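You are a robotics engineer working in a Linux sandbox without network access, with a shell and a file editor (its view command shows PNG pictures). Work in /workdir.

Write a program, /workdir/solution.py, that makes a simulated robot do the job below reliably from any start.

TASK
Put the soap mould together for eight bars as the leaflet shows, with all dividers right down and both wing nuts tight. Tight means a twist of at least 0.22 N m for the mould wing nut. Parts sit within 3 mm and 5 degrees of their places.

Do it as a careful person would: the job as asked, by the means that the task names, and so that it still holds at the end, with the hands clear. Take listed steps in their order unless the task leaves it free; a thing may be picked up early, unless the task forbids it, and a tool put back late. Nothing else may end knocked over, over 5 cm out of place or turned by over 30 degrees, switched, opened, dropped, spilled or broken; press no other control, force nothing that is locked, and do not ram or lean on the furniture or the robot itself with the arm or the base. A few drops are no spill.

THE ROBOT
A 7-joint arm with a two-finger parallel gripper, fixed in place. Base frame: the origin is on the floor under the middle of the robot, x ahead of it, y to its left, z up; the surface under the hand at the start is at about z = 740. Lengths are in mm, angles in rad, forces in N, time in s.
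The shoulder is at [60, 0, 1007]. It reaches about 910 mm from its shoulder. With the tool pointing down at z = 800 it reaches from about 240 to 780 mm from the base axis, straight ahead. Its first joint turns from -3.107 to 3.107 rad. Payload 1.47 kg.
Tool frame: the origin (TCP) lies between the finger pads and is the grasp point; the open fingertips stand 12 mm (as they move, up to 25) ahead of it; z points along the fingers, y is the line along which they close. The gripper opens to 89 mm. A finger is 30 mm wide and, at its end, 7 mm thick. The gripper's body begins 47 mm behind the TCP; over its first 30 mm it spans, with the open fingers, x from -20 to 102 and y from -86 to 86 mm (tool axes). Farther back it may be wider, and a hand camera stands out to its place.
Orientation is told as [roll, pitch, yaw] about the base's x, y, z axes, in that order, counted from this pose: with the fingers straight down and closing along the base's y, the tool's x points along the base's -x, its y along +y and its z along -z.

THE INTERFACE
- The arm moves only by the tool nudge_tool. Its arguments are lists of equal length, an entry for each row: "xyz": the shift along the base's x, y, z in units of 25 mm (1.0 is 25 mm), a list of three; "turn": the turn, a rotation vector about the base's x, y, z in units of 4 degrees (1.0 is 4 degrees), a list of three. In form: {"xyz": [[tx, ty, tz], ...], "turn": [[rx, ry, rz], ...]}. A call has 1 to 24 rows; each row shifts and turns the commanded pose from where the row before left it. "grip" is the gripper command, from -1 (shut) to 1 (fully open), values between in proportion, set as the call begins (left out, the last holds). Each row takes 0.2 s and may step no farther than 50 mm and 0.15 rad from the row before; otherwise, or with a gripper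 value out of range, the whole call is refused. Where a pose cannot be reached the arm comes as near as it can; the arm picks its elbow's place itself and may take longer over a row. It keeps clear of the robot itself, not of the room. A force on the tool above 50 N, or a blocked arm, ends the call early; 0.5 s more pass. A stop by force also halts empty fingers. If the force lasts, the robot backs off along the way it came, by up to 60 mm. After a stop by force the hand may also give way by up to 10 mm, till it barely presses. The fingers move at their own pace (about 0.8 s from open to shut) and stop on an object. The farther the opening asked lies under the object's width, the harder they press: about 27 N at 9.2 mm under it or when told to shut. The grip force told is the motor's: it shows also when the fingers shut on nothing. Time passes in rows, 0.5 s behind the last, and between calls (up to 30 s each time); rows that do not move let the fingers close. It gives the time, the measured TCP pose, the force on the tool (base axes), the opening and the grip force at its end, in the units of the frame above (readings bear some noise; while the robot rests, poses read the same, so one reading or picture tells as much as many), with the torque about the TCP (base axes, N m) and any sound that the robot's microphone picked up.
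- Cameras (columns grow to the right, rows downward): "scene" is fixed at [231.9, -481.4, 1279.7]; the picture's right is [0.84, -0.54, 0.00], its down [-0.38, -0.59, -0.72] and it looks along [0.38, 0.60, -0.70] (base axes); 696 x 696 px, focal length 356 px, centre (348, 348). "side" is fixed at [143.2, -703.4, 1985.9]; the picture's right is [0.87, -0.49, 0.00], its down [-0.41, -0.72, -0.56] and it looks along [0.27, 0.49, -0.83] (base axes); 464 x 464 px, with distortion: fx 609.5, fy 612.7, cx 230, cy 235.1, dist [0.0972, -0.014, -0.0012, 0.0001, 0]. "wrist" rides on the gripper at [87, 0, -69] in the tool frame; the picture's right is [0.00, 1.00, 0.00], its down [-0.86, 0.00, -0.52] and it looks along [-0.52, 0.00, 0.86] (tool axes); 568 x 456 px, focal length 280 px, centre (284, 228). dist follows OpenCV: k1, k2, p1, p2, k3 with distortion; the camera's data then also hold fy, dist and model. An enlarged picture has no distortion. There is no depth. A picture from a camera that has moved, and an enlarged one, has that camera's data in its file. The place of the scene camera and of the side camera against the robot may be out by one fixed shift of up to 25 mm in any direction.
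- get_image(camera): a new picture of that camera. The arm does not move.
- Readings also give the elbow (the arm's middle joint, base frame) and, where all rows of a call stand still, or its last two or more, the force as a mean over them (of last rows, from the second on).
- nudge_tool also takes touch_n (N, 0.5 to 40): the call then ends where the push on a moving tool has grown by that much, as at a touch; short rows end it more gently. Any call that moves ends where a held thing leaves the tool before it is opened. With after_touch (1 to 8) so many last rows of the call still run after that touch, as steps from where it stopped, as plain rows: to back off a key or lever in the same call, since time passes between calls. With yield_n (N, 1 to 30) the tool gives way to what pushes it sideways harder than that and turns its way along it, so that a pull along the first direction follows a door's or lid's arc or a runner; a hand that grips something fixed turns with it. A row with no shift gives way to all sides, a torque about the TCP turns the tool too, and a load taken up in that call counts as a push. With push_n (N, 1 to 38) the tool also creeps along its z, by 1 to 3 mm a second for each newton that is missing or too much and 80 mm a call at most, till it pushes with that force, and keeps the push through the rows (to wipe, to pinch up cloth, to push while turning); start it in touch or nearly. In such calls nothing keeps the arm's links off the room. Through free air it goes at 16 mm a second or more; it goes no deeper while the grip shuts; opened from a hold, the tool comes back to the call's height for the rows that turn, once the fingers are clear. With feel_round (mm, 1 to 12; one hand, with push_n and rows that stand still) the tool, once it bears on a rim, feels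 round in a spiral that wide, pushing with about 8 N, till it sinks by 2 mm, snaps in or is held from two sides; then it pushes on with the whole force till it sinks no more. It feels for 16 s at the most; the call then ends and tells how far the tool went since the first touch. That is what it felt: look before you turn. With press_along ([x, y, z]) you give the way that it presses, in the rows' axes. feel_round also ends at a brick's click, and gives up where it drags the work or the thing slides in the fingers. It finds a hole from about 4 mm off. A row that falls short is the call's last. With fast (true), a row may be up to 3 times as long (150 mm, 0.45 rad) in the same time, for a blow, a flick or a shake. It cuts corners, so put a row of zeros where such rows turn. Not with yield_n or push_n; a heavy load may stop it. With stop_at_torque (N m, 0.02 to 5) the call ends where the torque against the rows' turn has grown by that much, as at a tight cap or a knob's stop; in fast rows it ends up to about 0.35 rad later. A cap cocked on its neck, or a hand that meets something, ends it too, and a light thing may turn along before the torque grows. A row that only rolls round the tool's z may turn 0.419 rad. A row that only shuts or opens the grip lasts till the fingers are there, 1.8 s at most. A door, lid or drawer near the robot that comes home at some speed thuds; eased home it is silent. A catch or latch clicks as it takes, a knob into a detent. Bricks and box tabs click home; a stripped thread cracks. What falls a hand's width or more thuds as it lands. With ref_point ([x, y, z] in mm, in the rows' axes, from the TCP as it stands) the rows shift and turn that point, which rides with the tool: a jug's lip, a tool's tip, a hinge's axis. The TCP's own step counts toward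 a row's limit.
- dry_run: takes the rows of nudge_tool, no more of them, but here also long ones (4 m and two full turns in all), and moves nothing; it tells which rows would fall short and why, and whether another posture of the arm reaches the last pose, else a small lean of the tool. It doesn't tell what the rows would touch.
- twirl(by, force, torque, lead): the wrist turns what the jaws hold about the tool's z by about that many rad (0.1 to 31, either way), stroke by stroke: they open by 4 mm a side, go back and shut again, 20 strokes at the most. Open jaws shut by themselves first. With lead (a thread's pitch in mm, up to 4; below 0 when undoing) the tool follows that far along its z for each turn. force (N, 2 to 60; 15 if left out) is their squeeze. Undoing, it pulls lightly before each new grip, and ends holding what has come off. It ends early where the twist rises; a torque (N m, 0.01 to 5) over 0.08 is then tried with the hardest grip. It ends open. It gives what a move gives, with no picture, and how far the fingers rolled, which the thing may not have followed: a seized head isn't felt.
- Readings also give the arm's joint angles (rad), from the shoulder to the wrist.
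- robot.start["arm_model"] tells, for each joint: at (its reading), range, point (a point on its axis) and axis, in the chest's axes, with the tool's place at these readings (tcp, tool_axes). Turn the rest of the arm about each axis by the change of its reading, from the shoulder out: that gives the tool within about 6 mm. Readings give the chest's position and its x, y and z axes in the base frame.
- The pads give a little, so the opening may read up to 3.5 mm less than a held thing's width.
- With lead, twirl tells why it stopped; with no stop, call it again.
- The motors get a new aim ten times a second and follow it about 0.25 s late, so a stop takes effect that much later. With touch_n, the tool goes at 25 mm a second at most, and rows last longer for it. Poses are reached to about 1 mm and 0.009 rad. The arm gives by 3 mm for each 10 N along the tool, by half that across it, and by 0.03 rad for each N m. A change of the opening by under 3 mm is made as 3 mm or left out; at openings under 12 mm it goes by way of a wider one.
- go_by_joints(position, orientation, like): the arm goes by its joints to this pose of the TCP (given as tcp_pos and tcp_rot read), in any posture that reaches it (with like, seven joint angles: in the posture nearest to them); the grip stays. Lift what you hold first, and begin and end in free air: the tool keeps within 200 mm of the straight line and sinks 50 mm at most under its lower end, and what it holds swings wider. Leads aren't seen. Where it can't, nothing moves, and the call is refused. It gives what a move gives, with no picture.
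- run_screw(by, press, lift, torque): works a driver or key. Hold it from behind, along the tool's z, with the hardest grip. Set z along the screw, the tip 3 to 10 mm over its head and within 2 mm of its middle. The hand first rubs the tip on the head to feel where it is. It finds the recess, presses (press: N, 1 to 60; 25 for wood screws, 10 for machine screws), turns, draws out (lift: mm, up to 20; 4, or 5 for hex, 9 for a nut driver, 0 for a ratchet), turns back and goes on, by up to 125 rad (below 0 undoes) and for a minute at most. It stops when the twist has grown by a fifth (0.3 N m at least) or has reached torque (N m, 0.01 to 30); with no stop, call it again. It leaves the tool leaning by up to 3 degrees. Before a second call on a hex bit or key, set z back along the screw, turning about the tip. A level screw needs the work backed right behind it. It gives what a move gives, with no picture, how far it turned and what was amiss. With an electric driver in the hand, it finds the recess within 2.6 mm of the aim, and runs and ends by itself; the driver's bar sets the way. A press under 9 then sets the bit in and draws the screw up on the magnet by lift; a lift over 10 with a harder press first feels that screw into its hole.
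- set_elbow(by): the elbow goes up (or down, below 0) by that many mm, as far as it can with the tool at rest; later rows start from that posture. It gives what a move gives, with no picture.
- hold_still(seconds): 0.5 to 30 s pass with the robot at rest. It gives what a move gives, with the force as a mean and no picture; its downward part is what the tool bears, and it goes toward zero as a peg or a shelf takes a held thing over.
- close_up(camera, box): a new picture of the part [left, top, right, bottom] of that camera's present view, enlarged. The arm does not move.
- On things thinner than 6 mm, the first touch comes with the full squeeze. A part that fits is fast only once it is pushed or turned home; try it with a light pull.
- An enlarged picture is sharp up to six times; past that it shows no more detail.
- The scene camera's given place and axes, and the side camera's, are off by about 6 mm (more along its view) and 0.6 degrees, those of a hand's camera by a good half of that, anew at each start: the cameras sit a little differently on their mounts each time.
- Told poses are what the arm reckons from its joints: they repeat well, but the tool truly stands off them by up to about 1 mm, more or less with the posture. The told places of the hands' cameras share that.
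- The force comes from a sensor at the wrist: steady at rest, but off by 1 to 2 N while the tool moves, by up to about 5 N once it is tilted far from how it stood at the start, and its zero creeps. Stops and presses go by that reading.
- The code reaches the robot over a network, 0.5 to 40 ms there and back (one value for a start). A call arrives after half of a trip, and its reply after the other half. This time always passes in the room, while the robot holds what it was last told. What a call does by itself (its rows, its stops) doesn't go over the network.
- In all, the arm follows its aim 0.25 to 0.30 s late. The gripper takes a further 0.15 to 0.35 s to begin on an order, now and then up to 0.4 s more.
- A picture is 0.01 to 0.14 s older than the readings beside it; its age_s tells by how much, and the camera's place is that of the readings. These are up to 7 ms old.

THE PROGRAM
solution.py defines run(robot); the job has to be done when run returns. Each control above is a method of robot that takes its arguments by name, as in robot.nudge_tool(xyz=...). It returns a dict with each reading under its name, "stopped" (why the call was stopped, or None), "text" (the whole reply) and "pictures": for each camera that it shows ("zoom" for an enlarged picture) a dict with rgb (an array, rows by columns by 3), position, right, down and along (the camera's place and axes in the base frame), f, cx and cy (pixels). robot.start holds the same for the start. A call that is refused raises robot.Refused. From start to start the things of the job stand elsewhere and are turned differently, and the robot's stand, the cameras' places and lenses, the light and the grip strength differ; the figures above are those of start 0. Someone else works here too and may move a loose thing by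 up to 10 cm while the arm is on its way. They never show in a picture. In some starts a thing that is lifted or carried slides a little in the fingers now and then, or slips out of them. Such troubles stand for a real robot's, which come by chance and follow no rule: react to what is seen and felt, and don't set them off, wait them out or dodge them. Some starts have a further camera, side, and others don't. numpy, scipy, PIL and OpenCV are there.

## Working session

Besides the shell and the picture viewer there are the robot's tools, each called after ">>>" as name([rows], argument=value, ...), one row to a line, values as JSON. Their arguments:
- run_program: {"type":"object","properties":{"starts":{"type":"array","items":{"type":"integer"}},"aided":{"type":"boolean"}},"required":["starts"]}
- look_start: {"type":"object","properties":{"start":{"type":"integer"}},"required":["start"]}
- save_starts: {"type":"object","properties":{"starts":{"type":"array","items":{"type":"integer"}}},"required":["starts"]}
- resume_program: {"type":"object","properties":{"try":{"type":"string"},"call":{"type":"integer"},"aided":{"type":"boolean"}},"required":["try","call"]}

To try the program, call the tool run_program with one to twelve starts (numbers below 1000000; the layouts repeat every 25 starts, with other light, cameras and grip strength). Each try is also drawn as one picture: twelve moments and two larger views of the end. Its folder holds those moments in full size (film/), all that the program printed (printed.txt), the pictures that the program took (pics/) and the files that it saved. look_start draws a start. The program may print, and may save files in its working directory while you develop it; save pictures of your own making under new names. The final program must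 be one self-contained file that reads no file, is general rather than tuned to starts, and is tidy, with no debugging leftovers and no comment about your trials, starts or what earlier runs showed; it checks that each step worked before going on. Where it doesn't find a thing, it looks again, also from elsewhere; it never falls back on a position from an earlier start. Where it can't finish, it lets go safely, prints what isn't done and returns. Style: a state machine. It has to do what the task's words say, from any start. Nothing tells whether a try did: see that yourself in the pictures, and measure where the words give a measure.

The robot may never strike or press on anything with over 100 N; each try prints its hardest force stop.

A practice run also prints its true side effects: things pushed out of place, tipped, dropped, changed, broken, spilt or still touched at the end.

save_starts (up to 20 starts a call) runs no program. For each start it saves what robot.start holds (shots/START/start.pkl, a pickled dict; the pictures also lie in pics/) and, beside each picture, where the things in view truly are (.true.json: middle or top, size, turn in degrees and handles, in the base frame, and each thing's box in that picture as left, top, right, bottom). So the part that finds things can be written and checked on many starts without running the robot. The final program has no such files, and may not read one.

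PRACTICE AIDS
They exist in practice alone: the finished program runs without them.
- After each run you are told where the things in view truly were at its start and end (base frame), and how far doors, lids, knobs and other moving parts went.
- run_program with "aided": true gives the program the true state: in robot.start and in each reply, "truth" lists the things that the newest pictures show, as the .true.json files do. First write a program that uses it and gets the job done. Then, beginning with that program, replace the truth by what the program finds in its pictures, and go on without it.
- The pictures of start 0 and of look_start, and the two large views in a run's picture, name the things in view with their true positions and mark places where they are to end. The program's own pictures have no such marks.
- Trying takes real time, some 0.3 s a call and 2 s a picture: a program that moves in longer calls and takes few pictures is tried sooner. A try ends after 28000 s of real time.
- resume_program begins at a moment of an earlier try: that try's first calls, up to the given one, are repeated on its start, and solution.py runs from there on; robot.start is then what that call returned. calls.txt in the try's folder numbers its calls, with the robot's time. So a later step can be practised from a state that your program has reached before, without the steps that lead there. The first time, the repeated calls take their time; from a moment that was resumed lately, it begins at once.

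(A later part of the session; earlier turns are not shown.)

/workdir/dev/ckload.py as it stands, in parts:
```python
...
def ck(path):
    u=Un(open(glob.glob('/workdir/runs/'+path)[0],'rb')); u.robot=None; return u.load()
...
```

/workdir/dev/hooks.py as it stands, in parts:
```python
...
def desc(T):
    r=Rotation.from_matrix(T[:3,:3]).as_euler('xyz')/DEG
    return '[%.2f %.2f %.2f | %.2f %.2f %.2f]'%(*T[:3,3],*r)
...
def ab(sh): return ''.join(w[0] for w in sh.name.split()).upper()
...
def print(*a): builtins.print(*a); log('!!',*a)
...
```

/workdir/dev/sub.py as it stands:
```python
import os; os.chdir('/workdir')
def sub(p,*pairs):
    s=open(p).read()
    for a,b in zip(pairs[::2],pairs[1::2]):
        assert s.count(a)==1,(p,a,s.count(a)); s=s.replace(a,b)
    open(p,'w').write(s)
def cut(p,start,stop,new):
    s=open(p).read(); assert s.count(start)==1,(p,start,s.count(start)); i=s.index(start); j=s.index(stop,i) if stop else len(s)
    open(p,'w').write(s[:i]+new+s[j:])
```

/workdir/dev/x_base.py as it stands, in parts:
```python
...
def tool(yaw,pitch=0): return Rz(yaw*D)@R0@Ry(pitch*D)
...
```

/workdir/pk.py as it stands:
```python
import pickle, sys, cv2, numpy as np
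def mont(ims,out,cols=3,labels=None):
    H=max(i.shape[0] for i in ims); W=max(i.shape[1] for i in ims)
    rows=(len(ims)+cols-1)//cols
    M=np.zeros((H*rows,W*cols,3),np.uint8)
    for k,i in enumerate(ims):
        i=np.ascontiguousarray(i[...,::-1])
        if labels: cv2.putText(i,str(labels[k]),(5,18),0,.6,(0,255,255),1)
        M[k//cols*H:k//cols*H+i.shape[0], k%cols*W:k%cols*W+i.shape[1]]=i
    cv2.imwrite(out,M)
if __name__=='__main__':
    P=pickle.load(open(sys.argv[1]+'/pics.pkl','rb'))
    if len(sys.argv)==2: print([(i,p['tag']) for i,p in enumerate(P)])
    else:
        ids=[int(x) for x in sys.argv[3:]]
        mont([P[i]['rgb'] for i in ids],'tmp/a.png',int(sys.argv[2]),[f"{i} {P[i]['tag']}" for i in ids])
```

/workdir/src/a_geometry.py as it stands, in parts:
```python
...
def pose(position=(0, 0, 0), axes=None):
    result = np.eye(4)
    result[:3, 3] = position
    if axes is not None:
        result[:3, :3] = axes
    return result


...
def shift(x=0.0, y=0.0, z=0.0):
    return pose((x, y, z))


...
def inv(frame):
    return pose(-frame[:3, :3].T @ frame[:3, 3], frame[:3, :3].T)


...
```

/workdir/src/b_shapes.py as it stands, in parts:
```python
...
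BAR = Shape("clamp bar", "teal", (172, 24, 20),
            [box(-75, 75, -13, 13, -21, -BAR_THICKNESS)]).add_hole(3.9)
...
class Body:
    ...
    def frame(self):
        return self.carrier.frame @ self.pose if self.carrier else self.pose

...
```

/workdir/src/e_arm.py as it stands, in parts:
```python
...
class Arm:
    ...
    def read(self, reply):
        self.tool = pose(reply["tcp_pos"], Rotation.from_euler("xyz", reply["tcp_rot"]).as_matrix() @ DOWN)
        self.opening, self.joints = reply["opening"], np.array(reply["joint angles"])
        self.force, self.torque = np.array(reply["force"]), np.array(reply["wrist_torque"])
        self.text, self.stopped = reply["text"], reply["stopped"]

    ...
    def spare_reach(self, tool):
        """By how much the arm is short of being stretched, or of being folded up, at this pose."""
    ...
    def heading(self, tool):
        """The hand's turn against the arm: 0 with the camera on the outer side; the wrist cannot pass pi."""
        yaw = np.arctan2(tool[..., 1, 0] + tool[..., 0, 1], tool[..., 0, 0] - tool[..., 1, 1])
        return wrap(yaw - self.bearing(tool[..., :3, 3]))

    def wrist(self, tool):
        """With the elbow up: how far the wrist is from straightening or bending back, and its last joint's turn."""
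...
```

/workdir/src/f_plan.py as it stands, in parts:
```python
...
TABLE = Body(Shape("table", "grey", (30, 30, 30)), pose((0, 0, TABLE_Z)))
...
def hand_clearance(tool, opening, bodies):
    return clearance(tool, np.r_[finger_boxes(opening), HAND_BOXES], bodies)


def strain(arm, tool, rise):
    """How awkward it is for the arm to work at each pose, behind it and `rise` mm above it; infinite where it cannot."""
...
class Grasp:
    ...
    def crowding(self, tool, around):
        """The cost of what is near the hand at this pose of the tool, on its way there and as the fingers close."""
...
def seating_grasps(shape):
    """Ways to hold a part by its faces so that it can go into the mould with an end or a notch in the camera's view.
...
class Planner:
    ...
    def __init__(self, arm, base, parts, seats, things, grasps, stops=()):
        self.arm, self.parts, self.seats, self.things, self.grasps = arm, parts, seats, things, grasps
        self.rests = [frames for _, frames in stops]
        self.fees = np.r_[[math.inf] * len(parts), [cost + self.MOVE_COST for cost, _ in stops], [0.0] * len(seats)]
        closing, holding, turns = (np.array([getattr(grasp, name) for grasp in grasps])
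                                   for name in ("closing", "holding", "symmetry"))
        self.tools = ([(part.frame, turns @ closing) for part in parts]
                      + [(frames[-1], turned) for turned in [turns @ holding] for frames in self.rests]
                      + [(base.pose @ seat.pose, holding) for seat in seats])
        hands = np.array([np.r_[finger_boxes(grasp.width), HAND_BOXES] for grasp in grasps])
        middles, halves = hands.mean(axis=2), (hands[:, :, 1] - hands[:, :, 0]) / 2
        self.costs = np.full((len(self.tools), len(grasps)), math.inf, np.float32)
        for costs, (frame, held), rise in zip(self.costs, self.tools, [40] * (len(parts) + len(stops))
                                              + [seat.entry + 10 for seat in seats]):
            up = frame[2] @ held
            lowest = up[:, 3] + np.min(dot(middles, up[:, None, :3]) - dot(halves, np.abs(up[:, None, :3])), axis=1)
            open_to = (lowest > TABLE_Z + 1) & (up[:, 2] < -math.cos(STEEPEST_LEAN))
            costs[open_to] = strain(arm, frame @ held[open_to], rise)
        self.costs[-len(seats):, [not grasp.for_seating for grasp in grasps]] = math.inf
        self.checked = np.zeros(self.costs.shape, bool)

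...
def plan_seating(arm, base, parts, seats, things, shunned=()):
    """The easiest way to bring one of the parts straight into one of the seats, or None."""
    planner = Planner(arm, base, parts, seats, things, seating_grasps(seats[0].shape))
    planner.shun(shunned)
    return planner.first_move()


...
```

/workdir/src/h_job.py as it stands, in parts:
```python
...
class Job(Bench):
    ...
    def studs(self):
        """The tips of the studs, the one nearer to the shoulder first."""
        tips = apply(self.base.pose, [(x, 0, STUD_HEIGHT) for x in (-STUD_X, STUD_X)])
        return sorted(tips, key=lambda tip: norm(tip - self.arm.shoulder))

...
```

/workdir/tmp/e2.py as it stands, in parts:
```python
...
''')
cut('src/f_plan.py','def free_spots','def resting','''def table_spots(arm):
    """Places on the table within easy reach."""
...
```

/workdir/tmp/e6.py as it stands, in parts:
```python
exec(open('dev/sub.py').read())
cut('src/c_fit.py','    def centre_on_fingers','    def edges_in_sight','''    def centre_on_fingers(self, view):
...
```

```bash
cd /workdir && ls runs/031_start33 | grep choose | tr '\n' ' '; echo; ./lgs 031_start33 | grep -E "STATE|Setback|DROP|== " | tail -60 | cut -c1-130; diff <(sed -n '/def spare_reach/,/def forward/p' src_bak4/e_arm.py) <(sed -n '/def spare_reach/,/def forward/p' src/e_arm.py); sed -n '/^def strain/,/^def cheapest/p' src_bak4/f_plan.py
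```

```text
ck_100_choose.pkl ck_1012_choose.pkl ck_143_choose.pkl ck_174_choose.pkl ck_200_choose.pkl ck_245_choose.pkl ck_37_choose.pkl ck_486_choose.pkl ck_518_choose.pkl ck_546_choose.pkl ck_591_choose.pkl ck_618_choose.pkl ck_662_choose.pkl ck_67_choose.pkl ck_688_choose.pkl ck_707_choose.pkl ck_726_choose.pkl ck_745_choose.pkl ck_764_choose.pkl ck_781_choose.pkl ck_800_choose.pkl ck_820_choose.pkl ck_838_choose.pkl ck_855_choose.pkl ck_872_choose.pkl ck_890_choose.pkl ck_907_choose.pkl ck_925_choose.pkl ck_942_choose.pkl ck_959_choose.pkl ck_977_choose.pkl ck_994_choose.pkl 
== choose #764
== slide #764
!! Setback: a clamp bar has no room round it for the fingers
== inspect #772
== choose #781
== slide #781
!! Setback: a clamp bar has no room round it for the fingers
== inspect #790
== choose #800
== slide #800
!! Setback: a clamp bar has no room round it for the fingers
== inspect #809
== choose #820
== slide #820
!! Setback: a clamp bar has no room round it for the fingers
== inspect #828
== choose #838
== slide #838
!! Setback: a clamp bar has no room round it for the fingers
== inspect #846
== choose #855
== slide #855
!! Setback: a clamp bar has no room round it for the fingers
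== inspect #863
== choose #872
== slide #872
!! Setback: a clamp bar has no room round it for the fingers
== inspect #880
== choose #890
== slide #890
!! Setback: a clamp bar has no room round it for the fingers
== inspect #898
== choose #907
== slide #907
!! Setback: a clamp bar has no room round it for the fingers
== inspect #915
== choose #925
== slide #925
!! Setback: a clamp bar has no room round it for the fingers
== inspect #933
== choose #942
== slide #942
!! Setback: a clamp bar has no room round it for the fingers
== inspect #950
== choose #959
== slide #959
!! Setback: a clamp bar has no room round it for the fingers
== inspect #968
== choose #977
== slide #977
!! Setback: a clamp bar has no room round it for the fingers
== inspect #985
== choose #994
== slide #994
!! Setback: a clamp bar has no room round it for the fingers
== inspect #1003
== choose #1012
== slide #1012
!! Setback: a clamp bar has no room round it for the fingers
== give_up #1020
3,8c3,8
<         fingers = tool[:3, 2]
<         to_wrist = tool[:3, 3] - self.wrist_back * fingers - self.shoulder
<         along = to_wrist @ fingers
<         stretch = math.hypot(along, norm(to_wrist - along * fingers) - self.wrist_aside)
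<         to_camera = apply(tool, HAND_BOXES[4].mean(axis=0)) - self.shoulder
<         return min(self.upper_arm + self.forearm - stretch, stretch - 140, norm(to_wrist[:2]) - 160, norm(to_camera[:2]) - 150)
---
>         fingers = tool[..., :3, 2]
>         to_wrist = tool[..., :3, 3] - self.wrist_back * fingers - self.shoulder
>         stretch = np.hypot(dot(to_wrist, fingers), norm(np.cross(to_wrist, fingers)) - self.wrist_aside)
>         to_camera = tool[..., :2, :] @ np.r_[HAND_BOXES[4].mean(axis=0), 1] - self.shoulder[:2]
>         return np.min([self.upper_arm + self.forearm - stretch, stretch - 140, norm(to_wrist[..., :2]) - 160,
>                        norm(to_camera) - 150], axis=0)
11c11
<         return math.atan2(point[1] - self.shoulder[1], point[0] - self.shoulder[0])
---
>         return np.arctan2(point[..., 1] - self.shoulder[1], point[..., 0] - self.shoulder[0])
15,16c15,16
<         upright = tool[:3, :3] @ tool_axes(self.bearing(tool[:3, 3])).T
<         return math.atan2(upright[1, 0] - upright[0, 1], upright[0, 0] + upright[1, 1])
---
>         yaw = np.arctan2(tool[..., 1, 0] + tool[..., 0, 1], tool[..., 0, 0] - tool[..., 1, 1])
>         return wrap(yaw - self.bearing(tool[..., :3, 3]))
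20,21c20,21
<         fingers = tool[:3, 2]
<         to_wrist = tool[:3, 3] - self.wrist_back * fingers - self.shoulder
---
>         across, closing, fingers, place = np.moveaxis(tool[..., :3, :], -1, 0)
>         to_wrist = place - self.wrist_back * fingers - self.shoulder
23c23
<         to_wrist = to_wrist - self.wrist_aside * unit(out - (out @ fingers) * fingers)
---
>         to_wrist = to_wrist - self.wrist_aside * unit(out - dot(out, fingers)[..., None] * fingers)
26,29c26,30
<         slope = math.asin(to_wrist[2] / distance) - math.acos(np.clip(cosine, -1, 1)) - self.forearm_kink
<         forearm, under = (math.cos(angle) * out + math.sin(angle) * EZ for angle in (slope, slope - math.pi / 2))
<         heading, twist = self.heading(tool), math.atan2(forearm @ tool[:3, 1], forearm @ tool[:3, 0])
<         return fingers @ under + 0.8 * abs(fingers @ np.cross(EZ, out)), heading + wrap(twist - heading)
---
>         slope = np.arcsin(to_wrist[..., 2] / distance) - np.arccos(np.clip(cosine, -1, 1)) - self.forearm_kink
>         forearm, under = (np.cos(angle)[..., None] * out + np.sin(angle)[..., None] * EZ
>                           for angle in (slope, slope - math.pi / 2))
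>         heading, twist = self.heading(tool), np.arctan2(dot(forearm, closing), dot(forearm, across))
>         return dot(fingers, under) + 0.8 * np.abs(dot(fingers, np.cross(EZ, out))), heading + wrap(twist - heading)
def strain(arm, tool, rise):
    """How awkward it is for the arm to work at a pose and `rise` mm above it; infinite where it cannot."""
    lean = math.atan2(norm(tool[:2, 2]), -tool[2, 2])
    if lean > STEEPEST_LEAN:
        return math.inf
    spare = min(arm.spare_reach(tool), arm.spare_reach(shift(z=rise) @ tool))
    if spare < REACH_MARGIN:
        return math.inf
    bend, twist = arm.wrist(tool)
    if bend < LEAST_BEND or abs(twist) > MOST_TWIST:
        return math.inf
    return (max(0.0, 30 - spare) / 10 + max(0.0, abs(twist) - 2.6) * 12 + 0.1 * abs(twist) + max(0.0, 0.4 - bend) * 12
            + max(0.0, lean - 48 * DEG) / (4 * DEG))


def cheapest(options, surcharge):
```

```bash
cd /workdir && cat > /tmp/u.py <<'E'
exec(open('/workdir/dev/ckload.py').read())
j=ck('031_start33/ck_688_choose.pkl')
arm=j.arm
print('hauled',j.hauled,'base',desc(j.base.pose),'studs',j.studs(),[ (ab(p.shape),desc(p.pose)) for p in j.loose])
seat=[s for s in j.seats if not s.part][0]
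print(seat.name, desc(j.base.pose@seat.pose))
G=seating_grasps(BAR)
T=np.array([j.base.pose@seat.pose@g.holding for g in G])
s=strain(arm,T,seat.entry+10)
print(np.isfinite(s).sum(),len(s))
th=set(j.things)-{TABLE}-set(j.loose)
ok=[(g,t) for g,t,c in zip(G,T,s) if np.isfinite(c)]
cr=[g.crowding(t,th) for g,t in ok]
print(np.isfinite(cr).sum())
for g,t in ok[:6]:
    print(desc(t),[hand_clearance(t@shift(z=-b),o,th) for b,o in ((0,g.opening),(55,g.opening),(0,g.width+1))])
part=[p for p in j.loose if p.shape is BAR][0]
T2=np.array([part.frame@g.symmetry@g.closing for g in G]); s2=strain(arm,T2,40); print(np.isfinite(s2).sum(), (np.isfinite(s2)&np.isfinite(s)).sum())
print(plan_seating(arm,j.base,[part],[seat],j.things))
print(BAR.size,BAR.solids,BAR.hull)
E
python3 /tmp/u.py; ./lg runs/031_start33 | grep -n "== " | sed -n '/#591/,/#707/p' | tr '\n' ' '
```

```text
hauled False base [484.51 201.45 760.93 | 0.07 -0.02 13.22] studs [array([365.74, 173.45, 832.88]), array([603.27, 229.25, 832.97])] [('CB', '[739.63 408.86 759.67 | -0.00 0.24 56.38]'), ('WN', '[736.00 -264.00 740.00 | 0.00 0.00 0.00]'), ('WN', '[322.00 -237.00 740.00 | 0.00 0.00 0.00]')]
a clamp bar [603.28 229.26 822.97 | -0.02 -0.07 103.22]
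3600 3600
0
[603.27 229.25 836.92 | 179.98 -0.07 103.22] [np.float64(1.4497613525712651), np.float64(34.76981951646217), np.float64(0.7055714004875355)]
[603.27 229.25 836.92 | 179.98 -0.07 103.22] [np.float64(1.4497613525712651), np.float64(34.76981951646217), np.float64(0.7055714004875355)]
[603.27 229.25 836.92 | 179.98 -0.07 103.22] [np.float64(0.9516685424880436), np.float64(34.271404708242976), np.float64(0.7055714004875355)]
[603.27 229.25 836.92 | 179.98 -0.07 103.22] [np.float64(0.9516685424880436), np.float64(34.271404708242976), np.float64(0.7055714004875355)]
[603.27 229.25 836.92 | 179.98 -0.07 103.22] [np.float64(1.4497613525712651), np.float64(34.76981951646217), np.float64(0.7055714004875355)]
[603.27 229.25 836.92 | 179.98 -0.07 103.22] [np.float64(1.4497613525712651), np.float64(34.76981951646217), np.float64(0.7055714004875355)]
708 708
None
[172.  24.  20.] [[[-86. -12. -12.]
  [ 86.  12.   0.]]

 [[-86. -12. -20.]
  [-75.  12. -12.]]

 [[ 75. -12. -20.]
  [ 86.  12. -12.]]] [[[-86. -12. -20.]
  [ 86.  12.   0.]]]
812:== choose #591 813:== approach #591 CD c3.6 [521.84 -14.71 802.48 | -90.00 -59.30 -89.95] 818:== take #595 823:== put_down #599 834:== inspect #609 843:== choose #618 844:== approach #618 CD c8.7 seat 849:== take #622 854:== carry #626 861:== touch_off #631 870:== enter #638 881:== sink #646 887:== press_home #651 900:== choose #662 901:== approach #662 CB c0.7 seat 909:== take #669 914:== carry #673 921:== thread_bar #678 927:== sink #682 934:== choose #688 935:== slide #688 946:== inspect #697 956:== choose #707 
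```

```bash
cd /workdir && cat >> /tmp/u.py <<'E'
g,t=ok[0]
for b in th: print(ab(b.shape),desc(inv(j.base.pose)@b.frame),round(hand_clearance(t,g.width+1,[b]),1),round(hand_clearance(t,g.opening,[b]),1))
E
python3 /tmp/u.py | tail -16; sed -n '/def crowding/,/^def grasp_from/p;/^def plan_seating/,/^def /p' src_bak4/f_plan.py; cat src/b_shapes.py
```

```text
 [[ 75. -12. -20.]
  [ 86.  12. -12.]]] [[[-86. -12. -20.]
  [ 86.  12.   0.]]]
SE [-108.14 -0.28 49.90 | -0.03 -0.01 -89.68] 160.6 154.1
R [124.26 310.11 -15.37 | 0.00 0.08 76.82] 139.2 139.2
SE [108.31 0.91 50.02 | 0.11 0.00 90.17] 1.0 1.7
LS [0.85 -67.50 50.42 | -0.31 0.02 0.10] 44.8 44.8
LD [0.13 -0.68 50.33 | -0.04 0.01 0.36] 0.7 1.4
R [-14.08 -280.19 -14.56 | 0.08 -0.00 166.83] 154.9 154.9
L [369.06 -29.71 -21.03 | 62.00 -0.08 -105.22] 221.8 216.6
CB [-122.00 -0.00 62.00 | 0.00 0.00 90.00] 168.5 162.0
CD [51.55 -0.14 50.27 | -0.04 0.05 90.06] 39.7 36.5
CD [-0.25 -0.00 49.97 | 0.00 -0.00 90.22] 60.1 60.8
LS [-0.39 66.14 50.27 | 0.61 0.03 -179.87] 43.9 43.9
B [0.00 0.00 0.00 | 0.00 0.00 0.00] 9.5 16.0
CD [-52.28 0.11 49.98 | -0.00 -0.00 90.22] 108.7 102.2
    def crowding(self, tool, around):
        """The cost of what is near the hand at this pose of the tool and on its way there."""
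        room = min(hand_clearance(tool @ shift(z=-back), self.opening, around) for back in (0, STANDOFF))
        return max(0.0, 5 - room) / 2 if room > 1 else math.inf


def grasp_from_above(width, offset, depth, yaw, pitch, roll=0.0, play=7.0, cost=0.0):
def plan_seating(arm, base, parts, seats, things):
    """The easiest way to bring one of the parts into one of the seats, or None."""
    shape, options = seats[0].shape, []
    for grasp in seating_grasps(shape):
        puts = [(strain(arm, base.pose @ seat.pose @ grasp.holding, seat.entry + 10), seat) for seat in seats]
        for part, turn in itertools.product(parts, symmetries(shape)):
            take = grasp.cost + strain(arm, part.frame @ turn @ grasp.closing, 40)
            options += [(take + put, Plan(part, turn, grasp, seat)) for put, seat in puts]

    def crowding(plan):
    def crowding(plan):
        around, grasp = [thing for thing in things if thing is not plan.part], plan.grasp
        around, grasp = [thing for thing in things if thing is not plan.part], plan.grasp
        cost = grasp.crowding(plan.part.frame @ plan.symmetry @ grasp.closing, around)
        cost = grasp.crowding(plan.part.frame @ plan.symmetry @ grasp.closing, around)
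        return cost + (cost < math.inf and grasp.crowding(base.pose @ plan.seat.pose @ grasp.holding, around))
        return cost + (cost < math.inf and grasp.crowding(base.pose @ plan.seat.pose @ grasp.holding, around))
    return cheapest(options, crowding)
    return cheapest(options, crowding)




def table_spots(arm, things):
def table_spots(arm, things):
    """Places within easy reach and not far beyond the racks, which stand well inside the table's edges."""
    sideways = [thing.middle[1] for thing in things if thing.shape in (BASE, LONG_RACK, SHORT_RACK)]
    spots = [np.r_[arm.shoulder[:2] + distance * np.array([math.cos(bearing), math.sin(bearing)]), TABLE_Z]
             for bearing in np.arange(-56, 57, 7) * DEG for distance in (330, 400, 470, 540, 610)]
    return [spot for spot in spots if spot[0] > 340 and min(sideways) - 200 < spot[1] < max(sideways) + 200]


def free_spots(arm, things, count):
    """The places that have the most room round them."""
    relief = Relief(things)
    room = ndimage.distance_transform_edt(relief.heights <= TABLE_Z + 1) * relief.CELL
    return sorted(table_spots(arm, things), key=lambda spot: -room[tuple(relief.cell_of(spot))])[:count]


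def resting(frame, shape, level):
    """The pose raised or lowered until the shape rests on the level."""
    return shift(z=level - apply(frame, corners(shape.bounds))[:, 2].min()) @ frame


def plan_standing(arm, shape, grasp, things):
    """The tool's pose that stands a held board on a free spot near by."""
    around, options = [thing for thing in things if thing is not TABLE], []
    for spot, yaw in itertools.product(free_spots(arm, things, 14), np.arange(12) * math.pi / 6):
        rest = resting(flat_pose(*spot, yaw), shape, TABLE_Z)
        tool, room = rest @ grasp.holding, clearance(rest, shape.solids, around)
        options.append((strain(arm, tool, 100) + max(0.0, 40 - room) / 2 + gap(tool, arm.aim)[0] / 150
                        + abs(arm.heading(tool) - arm.heading(arm.aim)), tool))
    tool = cheapest(options, lambda option: grasp.crowding(option, around))
    if tool is None:
        raise Trouble("there is no room to stand the %s on the table" % shape.name)
    return tool


def propping(shape, slot, width):
    """Poses in which a divider, set on end into a wide slot, leans more and more until the pegs hold it."""
    half = shape.size[1] / 2
    most = math.atan((width - 1.65 * half) / PEG_HEIGHT)
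    for lean in np.linspace(most / 2, most, 10):
        yield slot @ shift(y=PEG_HEIGHT / 2 * math.tan(lean), z=half * math.sin(lean)) @ spin(EX * lean)


def rests(arm, shape, things):
    """Ways to leave a part, each with its cost: upright, on end or flat.

    A divider is too thin to stand, so it is propped on end in a rack.
    """
    quarter, to_middle = math.pi / 2, shift(*-shape.middle)
    attitudes = [(spin(EX * side * quarter), 9) for side in (-1, 1)]
    if shape not in DIVIDERS:
        attitudes += [(spin(EY * side * quarter), 3) for side in (-1, 1)] + [(np.eye(4), 0)]
    for (rank, spot), (attitude, cost), yaw in itertools.product(
            enumerate(free_spots(arm, things, 10)), attitudes, np.arange(8) * math.pi / 4):
        frame = flat_pose(*spot, arm.bearing(spot) + yaw) @ attitude @ to_middle
        yield cost + rank / 4, [resting(frame, shape, TABLE_Z)]
    racks = [thing for thing in things if thing.shape in WIDE_SLOTS and shape in DIVIDERS]
    for rack, row, side, lean, end, edge in itertools.product(racks, *[(-1, 1)] * 5):
        x, y, width = WIDE_SLOTS[rack.shape]
        slot = rack.pose @ flat_pose(row * x, side * y, 0, (lean + 1) * quarter)
        on_end = shift(z=shape.size[0] / 2) @ spin(EZ * (edge + 1) * quarter) @ spin(EY * end * quarter) @ to_middle
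        yield 3 + (15 - width) / 2, [foot @ on_end for foot in propping(shape, slot, width)]


def plan_shifting(arm, base, part, seats, things, held=None):
    """A way to set the part down so that it can then be seated, or at least lies flat and free; None if none."""
    around, shape = [thing for thing in things if thing is not part], part.shape
    takes = [(0.0, held)] if held else [(grasp.cost + strain(arm, part.frame @ grasp.closing, 40), grasp)
                                        for grasp in shifting_grasps(shape)]
    if not held:
        takes = [(cost + grasp.crowding(part.frame @ grasp.closing, around), grasp)
                 for cost, grasp in takes if cost < math.inf]
    takes = [take for take in sorted(takes, key=lambda take: take[0])[:40] if take[0] < math.inf]
    others = [thing for thing in around if thing is not TABLE]
    options, outlook = [], {}
    for rest_cost, rest in rests(arm, shape, around):
        ends = rest[::max(1, len(rest) - 1)]
        near = [thing for thing in others if len(rest) == 1 or thing.shape not in WIDE_SLOTS]
        if min(clearance(frame, shape.solids, near) for frame in ends) > (30 if len(rest) == 1 else 12):
            options += [(cost + rest_cost + max(strain(arm, frame @ grasp.holding, 40) for frame in ends),
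                         Plan(part, np.eye(4), grasp, rest=rest)) for cost, grasp in takes]

    def surcharge(plan):
        rest, grasp = plan.rest, plan.grasp
        if outlook.get(id(rest)) == math.inf:
            return math.inf
        cost = max(grasp.crowding(frame @ grasp.holding, around) for frame in (rest[0], rest[-1]))
        if cost < math.inf and id(rest) not in outlook:
            if abs(rest[-1][2, 1]) > 0.99:
                outlook[id(rest)] = 12.0
            else:
                outlook[id(rest)] = 0.0 if plan_seating(arm, base, [Body(shape, rest[-1])], seats, around) else math.inf
        return cost + outlook.get(id(rest), 0.0)
    return cheapest(options, surcharge)


# ---------------------------------------------------------------- shapes of the parts

class Shape:
    """A board with box-shaped cut-outs: its solid boxes and points along its outer edges."""

    def __init__(self, name, colour, size, cuts=(), extras=(), top=0.0):
        self.name, self.colour, self.size = name, colour, np.array(size, float)
        length, width, height = size
        self.bounds = box(-length / 2, length / 2, -width / 2, width / 2, top - height, top)
        self.solids = [self.bounds]
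        for cut in cuts:
            self.solids = [rest for solid in self.solids for rest in self._without(solid, cut)]
        self._sample_edges()
        self.middle = self.bounds.mean(axis=0)
        self.solids = np.array(self.solids + list(extras))
        self.hull = np.array([self.bounds] + list(extras))

    @staticmethod
    def _without(solid, cut):
        if np.any(cut[0] >= solid[1]) or np.any(cut[1] <= solid[0]):
            return [solid]
        pieces, core = [], solid.copy()
        for axis, end in itertools.product((2, 1, 0), (0, 1)):
            if core[0, axis] < cut[end, axis] < core[1, axis]:
                piece = core.copy()
                piece[1 - end, axis] = core[end, axis] = cut[end, axis]
                pieces.append(piece)
        return pieces

    def _filled(self, point):
        return any(np.all(point > solid[0]) and np.all(point < solid[1]) for solid in self.solids)

    def _sample_edges(self):
        """Edge points with their direction, the normals of both faces and the length they stand for."""
        marks = [np.unique([solid[:, axis] for solid in self.solids]) for axis in range(3)]
        samples = []
        for along, first, second in ((0, 1, 2), (1, 2, 0), (2, 0, 1)):
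            way, one, two = np.eye(3)[[along, first, second]]
            for p, q in itertools.product(marks[first], marks[second]):
                for start, stop in zip(marks[along], marks[along][1:]):
                    middle = way * (start + stop) / 2 + one * p + two * q
                    filled = [(a, b) for a in (-1, 1) for b in (-1, 1)
                              if self._filled(middle + 0.01 * (a * one + b * two))]
                    if len(filled) != 1 or stop - start < 3:
                        continue
                    span = stop - start - 2.4
                    count = max(3, int(span / 3))
                    for offset in (np.arange(count) + 0.5) / count - 0.5:
                        samples.append((middle + way * span * offset, way,
                                        -filled[0][0] * one, -filled[0][1] * two))
        self.points, self.ways, self.face_a, self.face_b = map(np.array, zip(*samples))

    def add_hole(self, radius):
        """Adds the rim of a round hole in the middle of the top face."""
        angles = np.linspace(0, 2 * math.pi, 20, endpoint=False)
        out = np.c_[np.cos(angles), np.sin(angles), 0 * angles]
        self.points = np.r_[self.points, radius * out]
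        self.ways = np.r_[self.ways, np.cross(EZ, out)]
        self.face_a = np.r_[self.face_a, np.tile(EZ, (len(out), 1))]
        self.face_b = np.r_[self.face_b, -out]
        return self


TABLE_Z = 740.0
BASE_HEIGHT = 21.0
GROOVE_Y, GROOVE_DEPTH = 67.0, 6.0
WALL_HEIGHT = 50.0
END_X = 107.8
CROSS_X = (-52.0, 0.0, 52.0)
STUD_X, STUD_HEIGHT = 122.0, 72.0
BAR_THICKNESS = 12.0

BASE = Shape("base", "dull wood", (292, 184, BASE_HEIGHT),
             [box(-134.6, 134.6, y - 7.6, y + 7.6, -GROOVE_DEPTH, 1) for y in (-GROOVE_Y, GROOVE_Y)],
             [box(x - 3, x + 3, -3, 3, 0, STUD_HEIGHT) for x in (-STUD_X, STUD_X)])
SIDE = Shape("long side", "wood", (268, 14, 56),
             [box(x - 6.6, x + 6.6, 2, 8, -57, 1) for x in (-END_X, END_X)]
             + [box(x - 2.6, x + 2.6, 2, 8, -57, 1) for x in CROSS_X])
END = Shape("short end", "wood", (129, 12, 50), [box(-2.6, 2.6, 2, 7, -51, 1)])
LONG_DIVIDER = Shape("long divider", "white", (210, 4, 50),
                     [box(x - 2.6, x + 2.6, -3, 3, -25.5, 1) for x in CROSS_X])
CROSS_DIVIDER = Shape("cross divider", "white", (129, 4, 50), [box(-2.6, 2.6, -3, 3, -51, -24.5)])
BAR = Shape("clamp bar", "teal", (172, 24, 20),
            [box(-75, 75, -13, 13, -21, -BAR_THICKNESS)]).add_hole(3.9)
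HUB_RADIUS, HUB_HEIGHT, WING_SPAN, TIP_HEIGHT = 7.8, 9.5, 34.0, 13.2
NUT = Shape("wing nut", "brass", (WING_SPAN, 2 * HUB_RADIUS, 18.6), top=18.6)
WING_OUTLINE = ((6, 2.4), (12.1, 4.1), (17, 11), (17, 15.4), (14, 18.6), (10.2, 17.6), (5.8, 9.6))
NUT_PIECES = [np.array([(HUB_RADIUS * math.cos(a), HUB_RADIUS * math.sin(a), z)
                        for a in np.arange(0, 360, 15) * DEG for z in (0, HUB_HEIGHT)])] + [
    np.array([(side * x, y, z) for x, z in WING_OUTLINE for y in (-1.4, 1.4)]) for side in (-1, 1)]
LEAFLET = Shape("leaflet", "printed white", (430, 10, 10), extras=[box(-215, 215, 0, 305, -30, 0)])
LEAFLET_SLOPE = 62 * DEG
RACK_FLOOR, PEG_HEIGHT = 6.0, 16.0
LONG_RACK = Shape("rack", "red", (180, 140, RACK_FLOOR), extras=[
    box(x - 7.5, x + 7.5, -70, 70, 0, PEG_HEIGHT) for x in (-79, 79)])
SHORT_RACK = Shape("rack", "red", (100, 212, RACK_FLOOR), extras=[
    box(x - 7.5, x + 7.5, -106, 106, 0, PEG_HEIGHT) for x in (-40, 40)])
WIDE_SLOTS = {LONG_RACK: (77.0, 50.0, 15.0), SHORT_RACK: (38.0, 88.0, 12.8)}  # x, y and width
DIVIDERS = (LONG_DIVIDER, CROSS_DIVIDER)


def turned_over(shape, axis, angle=math.pi):
    """A turn of the shape about an axis through its middle."""
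    return shift(*shape.middle) @ spin(axis * angle) @ shift(*-shape.middle)


def symmetries(shape):
    """The turns that leave a board looking the same."""
    return np.eye(4), turned_over(shape, EY if shape in (SIDE, END) else EZ)


@dataclass(eq=False)
class Body:
    """A thing and its pose: in the room, on the body that carries it, or in the tool frame while it is held."""
    shape: Shape
    pose: np.ndarray
    held: bool = False
    carrier: "Body" = None

    @property
    def frame(self):
        return self.carrier.frame @ self.pose if self.carrier else self.pose

    @property
    def middle(self):
        return apply(self.frame, self.shape.middle)


def fingertip_reach(opening):
    """How far the fingertips stand ahead of the TCP; the fingers swing on links."""
    return math.sqrt(55 ** 2 - (opening / 2 - 9.5) ** 2) - 30.0


def finger_boxes(opening):
    """Fingers and their links in the tool frame."""
    tip, half = fingertip_reach(opening), opening / 2
    pieces = ((15.5, 7, 0, 39), (9, 13, 9, 39), (15, 19, 39, 52), (13, 35, 50, 62), (13, 51, 59, 95))
    return np.array([box(-x, x, side * half, side * (half + y), tip - z0, tip - z1)
                     for side in (-1, 1) for x, y, z0, z1 in pieces])


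HAND_BOXES = np.array([box(-25, 25, -52, 52, -90, -47), box(-37, 37, -52, 52, -150, -90),
                       box(-56, -30, -16, 16, -117, -80), box(37, 80, -6, 6, -125, -90),
                       box(74, 108, -15, 15, -97, -64), box(-42, 42, -52, 52, -300, -150)])
```

```bash
cd /workdir && python3 - <<'E'
exec(open('dev/sub.py').read())
sub('src/f_plan.py',"[(base.pose @ seat.pose, holding) for seat in seats])","[(shift(z=1.5) @ base.pose @ seat.pose, holding) for seat in seats])")
E
python3 /tmp/u.py | sed -n 3,4p; grep -h -B3 -A3 "falls short\|stretched" runs/031_start26/log.txt | head -50 | cut -c1-420
```

```text
3600 3600
0
 #292 n5 touch=15 p 581.5 174.0 798.3 F 0.0 0.1 0.1 M -0.02 0.01 0.00 o49.8  e -0.0 -0.5 -0.3
== put_down #292
 #293 n24  p 505.0 232.4 914.7 F 0.1 0.2 0.2 M -0.06 -0.05 0.04 o49.8 
 #294 n11  p 473.7 256.9 914.9 F 0.1 0.2 -0.2 M -0.01 -0.03 0.04 o49.8 out of reach, approached as far as the arm can: row 11 (row 11: the arm is stretched; short by 10.0 mm and 0.07 rad)
!! Setback: the arm falls short of a pose
== recover #294
 #295 h secon=0.5 p 473.8 256.8 914.8 F 0.0 0.3 0.0 M -0.03 -0.05 0.06 o49.8 
 #296 n16 touch=8 p 473.5 257.4 925.5 F 0.0 0.0 -0.2 M -0.01 -0.03 0.01 o49.8 out of reach, approached as far as the arm can: row 4 (row 4: the arm is stretched; short by 5.0 mm and 0.0 rad)
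!! Setback: the arm falls short of a pose
== break_out #296
 #297 n4  p 471.5 257.4 947.5 F 0.2 0.2 0.0 M -0.03 -0.04 0.04 o49.8 out of reach, approached as far as the arm can: row 1 (row 1: the arm is stretched; short by 12.0 mm and 0.0 rad)
Traceback (most recent call last):
  File "solution.py", line 1786, in run
    state = state()
--
!! Setback: it found no way there; nothing moved
== recover #298
 #299 h secon=0.5 p 471.9 257.1 947.8 F 0.1 0.2 -0.2 M -0.02 -0.02 0.06 o49.8 
 #300 n16 touch=8 p 471.4 257.2 952.6 F -0.1 0.3 -0.1 M -0.02 -0.04 0.05 o49.8 out of reach, approached as far as the arm can: row 2 (row 2: the arm is stretched; short by 4.0 mm and 0.0 rad)
!! Setback: the arm falls short of a pose
== break_out #300
 #301 n3  p 469.9 256.6 963.2 F 0.1 0.3 -0.2 M -0.02 -0.02 0.06 o49.8 out of reach, approached as far as the arm can: row 1 (row 1: the arm is stretched; short by 24.0 mm and 0.0 rad)
Traceback (most recent call last):
  File "solution.py", line 1786, in run
    state = state()
--
!! Setback: it found no way there; nothing moved
== recover #302
 #303 h secon=0.5 p 470.1 256.5 963.2 F 0.0 0.3 -0.3 M -0.03 -0.02 0.07 o49.8 
 #304 n16 touch=8 p 469.8 256.5 967.5 F 0.0 -0.1 -0.2 M 0.00 -0.03 0.00 o49.8 out of reach, approached as far as the arm can: row 2 (row 2: the arm is stretched; short by 5.0 mm and 0.0 rad)
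!! Setback: the arm falls short of a pose
== break_out #304
 #305 n3  p 467.6 256.6 987.0 F 0.1 0.1 -0.4 M -0.01 0.00 0.03 o49.8 out of reach, approached as far as the arm can: row 1 (row 1: the arm is stretched; short by 11.0 mm and 0.0 rad)
Traceback (most recent call last):
  File "solution.py", line 1786, in run
    state = state()
--
!! Setback: it found no way there; nothing moved
== recover #306
 #307 h secon=0.5 p 467.6 256.3 987.7 F -0.1 0.0 -0.1 M -0.01 -0.04 0.02 o49.8 
 #308 n16 touch=8 p 467.3 256.6 990.2 F 0.0 0.1 -0.3 M -0.01 -0.02 0.03 o49.8 out of reach, approached as far as the arm can: row 2 (row 2: the arm is stretched; short by 5.0 mm and 0.0 rad)
!! Setback: the arm falls short of a pose
== break_out #308
 #309 n2  p 465.7 256.1 1001.7 F 0.0 0.3 -0.1 M -0.04 -0.05 0.06 o49.8 out of reach, approached as far as the arm can: row 1 (row 1: the arm is stretched; short by 24.0 mm and 0.0 rad)
 #310 g  p 415.4 223.4 1080.4 F 0.1 -0.1 0.6 M 0.01 0.02 0.01 o49.8 
== recover #310
 #311 h secon=0.5 p 415.4 223.9 1080.2 F 0.1 0.1 0.6 M 0.00 0.00 0.00 o49.8 
 #312 n15 touch=8 p 415.0 223.6 1139.8 F -0.1 0.2 0.4 M -0.02 0.00 0.00 o49.8  e -0.3 -0.2 -0.2
== put_down #312
 #313 n14  p 464.8 255.9 942.8 F 0.0 0.1 -0.1 M -0.02 -0.05 0.03 o49.8 out of reach, approached as far as the arm can: row 13 (row 13: the arm is stretched; short by 22.0 mm and 0.07 rad)
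```

```bash
cd /workdir && grep -c "" runs/031_start26/calls.txt; sed -n '290,300p' runs/031_start26/calls.txt | cut -c1-700; cat dev/hooks.py | head -80
```

```text
345
290 475.1 s nudge_tool
291 477.0 s nudge_tool
292 478.6 s nudge_tool
293 484.3 s nudge_tool
294 487.0 s nudge_tool
295 488.0 s hold_still
296 489.4 s nudge_tool
297 490.2 s nudge_tool
298 491.2 s hold_still
299 492.2 s nudge_tool
300 493.0 s nudge_tool

# ======== dev hooks
import pickle, traceback, time
np.set_printoptions(precision=2, suppress=True, linewidth=200)
LOG=open('log.txt','w'); VIEWS=[]; CALLS=[0]
def log(*a): LOG.write("\n"+" ".join(map(str,a))); LOG.flush()
G0=0
def desc(T):
    r=Rotation.from_matrix(T[:3,:3]).as_euler('xyz')/DEG
    return '[%.2f %.2f %.2f | %.2f %.2f %.2f]'%(*T[:3,3],*r)
class Spy:
    def __init__(s,robot): s.r=robot; s.start=robot.start; s.Refused=robot.Refused; s.truth=robot.start.get('truth'); s.all={}; s.note(robot.start)
    def note(s,r):
        if r.get('truth'):
            s.truth=r['truth']
            for t in r['truth']: s.all[(t['name'],tuple(t['centre']))]=t
    def __getattr__(s,n):
        if n.startswith('__'): raise AttributeError(n)
        f=getattr(s.r,n)
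        def g(**k):
            CALLS[0]+=1; r=f(**k); s.note(r)
            if 'tcp_pos' in r:
                o=' '.join('%s=%s'%(a[:5],round(b,2) if isinstance(b,float) else b) for a,b in k.items() if a not in('xyz','turn','like','position','orientation'))
                st=r['stopped'] or ''; st='TOUCH'+st.split()[3] if 'force on the tool changed' in st else 'TORQ'+st.split()[3] if 'torque grew' in st else st
                LOG.write('\n #%d %s%s %s p %.1f %.1f %.1f F %.1f %.1f %.1f M %.2f %.2f %.2f o%.1f %s'%(CALLS[0],n[0],len(k.get('xyz',[])) or '',o,*r['tcp_pos'],*r['force'],*r['wrist_torque'],r['opening'],st)+' '.join(l for l in r['text'].split('\n') if 'ound' in l or 'short' in l))
            return r
        return g
_follow=Arm.follow
def follow(self,*a,**k):
    r=_follow(self,*a,**k); LOG.write(' e %.1f %.1f %.1f'%tuple((self.tool-self.aim)[:3,3])); return r
Arm.follow=follow
_look=Arm.look
def look(self,window=None):
    v=_look(self,window); v.n=len(VIEWS); v.call=CALLS[0]
    d={k:x for k,x in vars(v).items() if k not in('_keys','rgb')}; d['png']=cv2.imencode('.png',np.clip(v.rgb,0,255).astype(np.uint8))[1]
    VIEWS.append(d); return v
def mark(v,bodies,mount):
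    if getattr(v,'n',1e9)<len(VIEWS): VIEWS[v.n].update(bodies=bodies,mount=mount.copy())
Arm.look=look
_fit=Eye.fit
def fit(self,views,free,others=(),*a,**k):
    before={b:b.pose.copy() for b in free}
    m=_fit(self,views,free,others,*a,**k)
    if not getattr(self,'quiet',0):
        log('  fit v%s'%[v.n for v in views],'; '.join('%s%s %d/%d e%d d%s'%(ab(b.shape),'*' if b.held else '',m[b].found,m[b].seen,m[b].ends,change_between(before[b],b.pose)*[1,1,1,57.3,57.3,57.3]) for b in free if free[b].max()>1e-5))
        for v in views: mark(v,[(b.shape.name,v.frame_of(b).copy()) for b in list(free)],self.mount)
    return m
Eye.fit=fit
def ab(sh): return ''.join(w[0] for w in sh.name.split()).upper()
_best=Eye.best_fit
def best_fit(self,views,body,*a):
    self.quiet=1; b=body.pose.copy(); m=_best(self,views,body,*a); self.quiet=0
    log('  best v%s'%[v.n for v in views],ab(body.shape),'%d/%d e%d'%(m.found,m.seen,m.ends),desc(body.pose),'d%s'%(change_between(b,body.pose)*[1,1,1,57.3,57.3,57.3]))
    for v in views: mark(v,[(body.shape.name,v.frame_of(body).copy())],self.mount)
    return m
Eye.best_fit=best_fit
_rect=Search.rectangles
def rect(self,shape,att,area):
    r=_rect(self,shape,att,area); log('  rect',ab(shape),'%.2f'%r[0][0],desc(r[0][1])); return r
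Search.rectangles=rect
import builtins,warnings; warnings.simplefilter('ignore')
def print(*a): builtins.print(*a); log('!!',*a)
SH={'long mould side':SIDE,'short mould end':END,'long divider':LONG_DIVIDER,'cross divider':CROSS_DIVIDER,'teal clamp bar':BAR}
for _n in ('fit','search',):
    def _mk(f,n):
        def g(self,nut,*a):
            self.depth=getattr(self,'depth',0)+1; r=f(self,nut,*a); self.depth-=1
            if not self.depth:
                log('  nut',n,[v.n for v in self.views],'%.2f'%r,desc(nut.pose),'held' if nut.held else '')
                for v in self.views: mark(v,[('wing nut',v.frame_of(nut).copy())],self.eye.mount)
            return r
        return g
    setattr(NutOutline,_n,_mk(getattr(NutOutline,_n),_n))
G=globals()
class Pk(pickle.Pickler):
    def persistent_id(s,o):
        if isinstance(o,Spy): return 'ROBOT'
        if isinstance(o,(Shape,Body,type)):
            for k,v in G.items():
                if v is o and (not isinstance(o,type) or o.__module__==Spy.__module__): return k
```

```bash
cd /workdir && sed -n 80,140p dev/hooks.py; cat > /tmp/u.py <<'E'
exec(open('/workdir/dev/ckload.py').read())
import glob
for f in sorted(glob.glob('runs/031_start26/ck_2[89]*')+glob.glob('runs/031_start26/ck_30*')+glob.glob('runs/031_start33/ck_30*')+glob.glob('runs/031_start31/ck_39*')):
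    j=ck(f[5:]); a=j.arm
    print(f[5:],desc(a.tool),'fingers',a.tool[:3,2],'J',a.joints,'spare %.0f'%a.spare_reach(a.tool),'wrist',np.array(a.wrist(a.tool)),'hd %.2f'%a.heading(a.tool))
print(a.limits.T, a.upper_arm,a.forearm,a.wrist_back,a.wrist_aside)
E
python3 /tmp/u.py
```

```text
                if v is o and (not isinstance(o,type) or o.__module__==Spy.__module__): return k
class Un(pickle.Unpickler):
    def persistent_load(s,k): return s.robot if k=='ROBOT' else G[k]
STATES=[]
def wrap_states():
    import inspect,re
    src=open(__file__).read() if '__file__' in G else open('solution.py').read()
    names=set(re.findall(r'(?:return|else|state =|state,) self\.(\w+)(?![\w(.\[])',src))
    for name,f in list(vars(Job).items()):
        if callable(f) and name in names:
            def mk(f,name):
                def g(self):
                    log('==',name,'#%d'%CALLS[0],*([ab(self.plan.part.shape),'c%.1f'%self.plan.grasp.cost,'seat' if self.plan.seat else desc(self.plan.rest[-1])] if name=='approach' else []))
                    if name in CK: Pk(open('ck_%d_%s.pkl'%(CALLS[0],name),'wb')).dump(self)
                    return f(self)
                g.__name__=name
                return g
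            setattr(Job,name,mk(f,name))
CK=('choose','study_nut','screw','carry_nut','search','recover','carry'); RESUME=None
_cs=Job.count_setback
def count_setback(self,reason):
    if isinstance(reason,Exception) and not isinstance(reason,Trouble): log(''.join(traceback.format_exception(reason)))
    _cs(self,reason)
Job.count_setback=count_setback
def dump(): pickle.dump(VIEWS,open('views.pkl','wb'))
def run(robot):
    wrap_states(); t0=time.process_time()
    if RESUME:
        u=Un(open(RESUME,'rb')); u.robot=Spy(robot); job=u.load(); n,st=RESUME.split('ck_')[-1][:-4].split('_',1); CALLS[0]=int(n); job.survey=getattr(job,st)
    else: job=Job(Spy(robot))
    try: job.run()
    except Exception: log(traceback.format_exc()); print(traceback.format_exc()[-400:])
    for s in job.seats:
        if s.part: log(s.name,desc(inv(s.pose)@s.part.pose))
    import resource; log('cpu',time.process_time()-t0,'MB',resource.getrusage(0).ru_maxrss//1024); dump()
031_start26/ck_283_choose.pkl [472.30 183.10 983.00 | -179.60 -31.11 23.07] fingers [ 0.47  0.21 -0.86] J [ 0.07 -0.41  0.37  2.59  0.33  0.41 -0.23] spare 158 wrist [ 0.38 -0.02] hd -0.01
031_start26/ck_294_recover.pkl [473.70 256.90 914.90 | 179.08 69.21 -5.59] fingers [-0.93  0.08 -0.35] J [0.17 1.36 0.68 0.41 0.13 2.45 0.87] spare -0 wrist [ 0.76 -0.63] hd -0.64
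031_start26/ck_298_recover.pkl [471.50 257.40 947.50 | 179.48 68.81 -5.19] fingers [-0.93  0.08 -0.36] J [0.17 1.34 0.76 0.37 0.11 2.5  0.94] spare -0 wrist [ 0.72 -0.68] hd -0.64
031_start26/ck_302_recover.pkl [469.90 256.60 963.20 | 179.71 68.70 -5.13] fingers [-0.93  0.08 -0.36] J [0.16 1.34 0.85 0.34 0.07 2.52 0.99] spare 0 wrist [ 0.7  -0.71] hd -0.65
031_start26/ck_306_recover.pkl [467.60 256.60 987.00 | 179.48 68.81 -5.65] fingers [-0.93  0.08 -0.36] J [0.14 1.3  0.88 0.38 0.09 2.52 1.04] spare -1 wrist [ 0.67 -0.76] hd -0.65
031_start31/ck_391_recover.pkl [509.50 220.90 885.90 | -179.48 51.11 15.68] fingers [-0.75 -0.2  -0.63] J [ 0.41  1.28 -0.1   0.35  0.22  2.4   0.16] spare 1 wrist [ 0.79 -0.17] hd -0.19
031_start31/ck_395_recover.pkl [437.10 184.60 1080.70 | -179.89 -0.17 26.10] fingers [ 0.  0. -1.] J [ 0.4  -0.2   0.04  1.93  0.01  1.41 -0.01] spare 180 wrist [0.99 0.  ] hd 0.00
031_start31/ck_39_choose.pkl [543.20 2.70 935.10 | 179.48 -0.11 -89.87] fingers [-0.01 -0.   -1.  ] J [ 0.43  0.09 -0.43  2.04  0.04  1.03  1.54] spare 204 wrist [ 0.86 -1.58] hd -1.57
031_start33/ck_301_recover.pkl [514.40 205.00 858.60 | -179.66 -0.11 12.81] fingers [ 0.    0.01 -1.  ] J [ 0.44  0.23 -0.02  2.09  0.01  0.82  0.19] spare 216 wrist [ 0.74 -0.19] hd -0.20
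031_start33/ck_304_recover.pkl [694.40 72.30 1054.90 | -179.71 3.09 -0.02] fingers [-0.05  0.01 -1.  ] J [ 0.13  0.93 -0.12  0.37  0.11  1.9   0.09] spare 0 wrist [ 0.97 -0.11] hd -0.11
[[-3.05 -2.02 -3.05 -0.05 -3.05 -1.66 -3.05]
 [ 3.05  2.06  3.05  3.16  3.05  3.11  3.05]] 297.7190286159083 351.127669089179 246.8234512868395 75.99153831087511
```

```bash
cd /workdir && W=200 ./lg runs/031_start33 | sed -n '/#297 /,/#312 /p'; echo; W=200 ./lg runs/031_start31 | sed -n '/#386 /,/#399 /p'
```

```text
 #297 n10 touch=2.5 stop_=0.14 p 515.2 207.9 858.4 F -0.3 0.3 0.8 M -0.06 -0.10 -0.03 o3.9 TOUCH3: e 0.7 -0.5 1.5
 #298 n1 p 514.8 207.3 858.7 F -0.3 0.3 1.4 M -0.08 -0.13 -0.04 o3.9 e 0.3 -1.1 1.8
 #299 n2 p 515.1 205.8 858.6 F -0.5 0.4 1.3 M 0.01 -0.13 0.01 o3.9 e 0.0 -0.1 1.7
 #300 n10 touch=2.5 stop_=0.14 p 514.8 205.6 858.9 F -0.2 1.0 0.8 M 0.01 -0.09 0.02 o3.9 TOUCH5: e -0.3 -0.3 2.0
 #301 n1 p 514.4 205.0 858.6 F -0.6 1.0 2.5 M 0.01 -0.23 -0.01 o3.9 e -0.7 -0.9 1.7
!! Setback: the long divider does not find its second groove
== recover #301
 #302 h secon=0.5 p 514.4 205.0 858.6 F -0.7 0.8 2.6 M 0.04 -0.24 0.00 o3.9 
 #303 n15 touch=8 p 514.3 205.1 917.9 F -0.2 0.6 -0.2 M -0.09 -0.02 -0.02 o3.9 e -0.8 -0.8 1.0
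== reset_grip #303
!! Setback: the long divider has to be gripped anew
 #304 n11 p 694.4 72.3 1054.9 F -0.4 0.6 -0.4 M -0.08 -0.04 -0.01 o3.9 out of reach, approached as far as the arm can: row 11 (row 11: the arm is stretched; short by 6.0 mm and 0.0 rad)
!! Setback: the arm falls short of a pose
== recover #304
 #305 h secon=0.5 p 694.4 72.4 1054.4 F -0.3 0.1 -0.4 M -0.01 -0.04 -0.02 o3.9 
 #306 n19 touch=8 p 648.8 67.1 1114.2 F 0.0 0.2 -1.1 M -0.04 0.02 -0.01 o3.9 e 0.1 0.0 -0.7
== reset_grip #306
!! Setback: the long divider has to be gripped anew
 #307 n4 p 700.4 75.0 1026.2 F -0.5 0.5 -0.1 M -0.08 -0.07 0.00 o3.9 e -0.1 0.6 0.3
 #308 n8 p 699.9 74.3 870.7 F -0.2 0.4 -0.4 M -0.06 -0.03 -0.01 o3.9 e -0.6 -0.1 0.2
 #309 n24 touch=8 p 700.6 74.5 812.5 F 0.8 0.7 2.7 M -0.12 0.34 0.00 o3.9 
 #310 n11 touch=8 p 700.9 74.5 802.0 F 0.1 0.2 0.6 M -0.03 -0.11 -0.01 o3.9 TOUCH8: e 0.4 0.1 -0.0
 #311 n1 grip=-0.73 p 700.5 74.5 801.5 F 0.0 0.4 0.3 M -0.07 0.01 -0.01 o12.0 e 0.0 0.1 -0.5
 #312 n6 touch=6 p 701.0 74.6 786.3 F 0.0 0.4 -0.1 M -0.06 0.00 0.00 o12.0 e 0.5 0.2 -0.2
```

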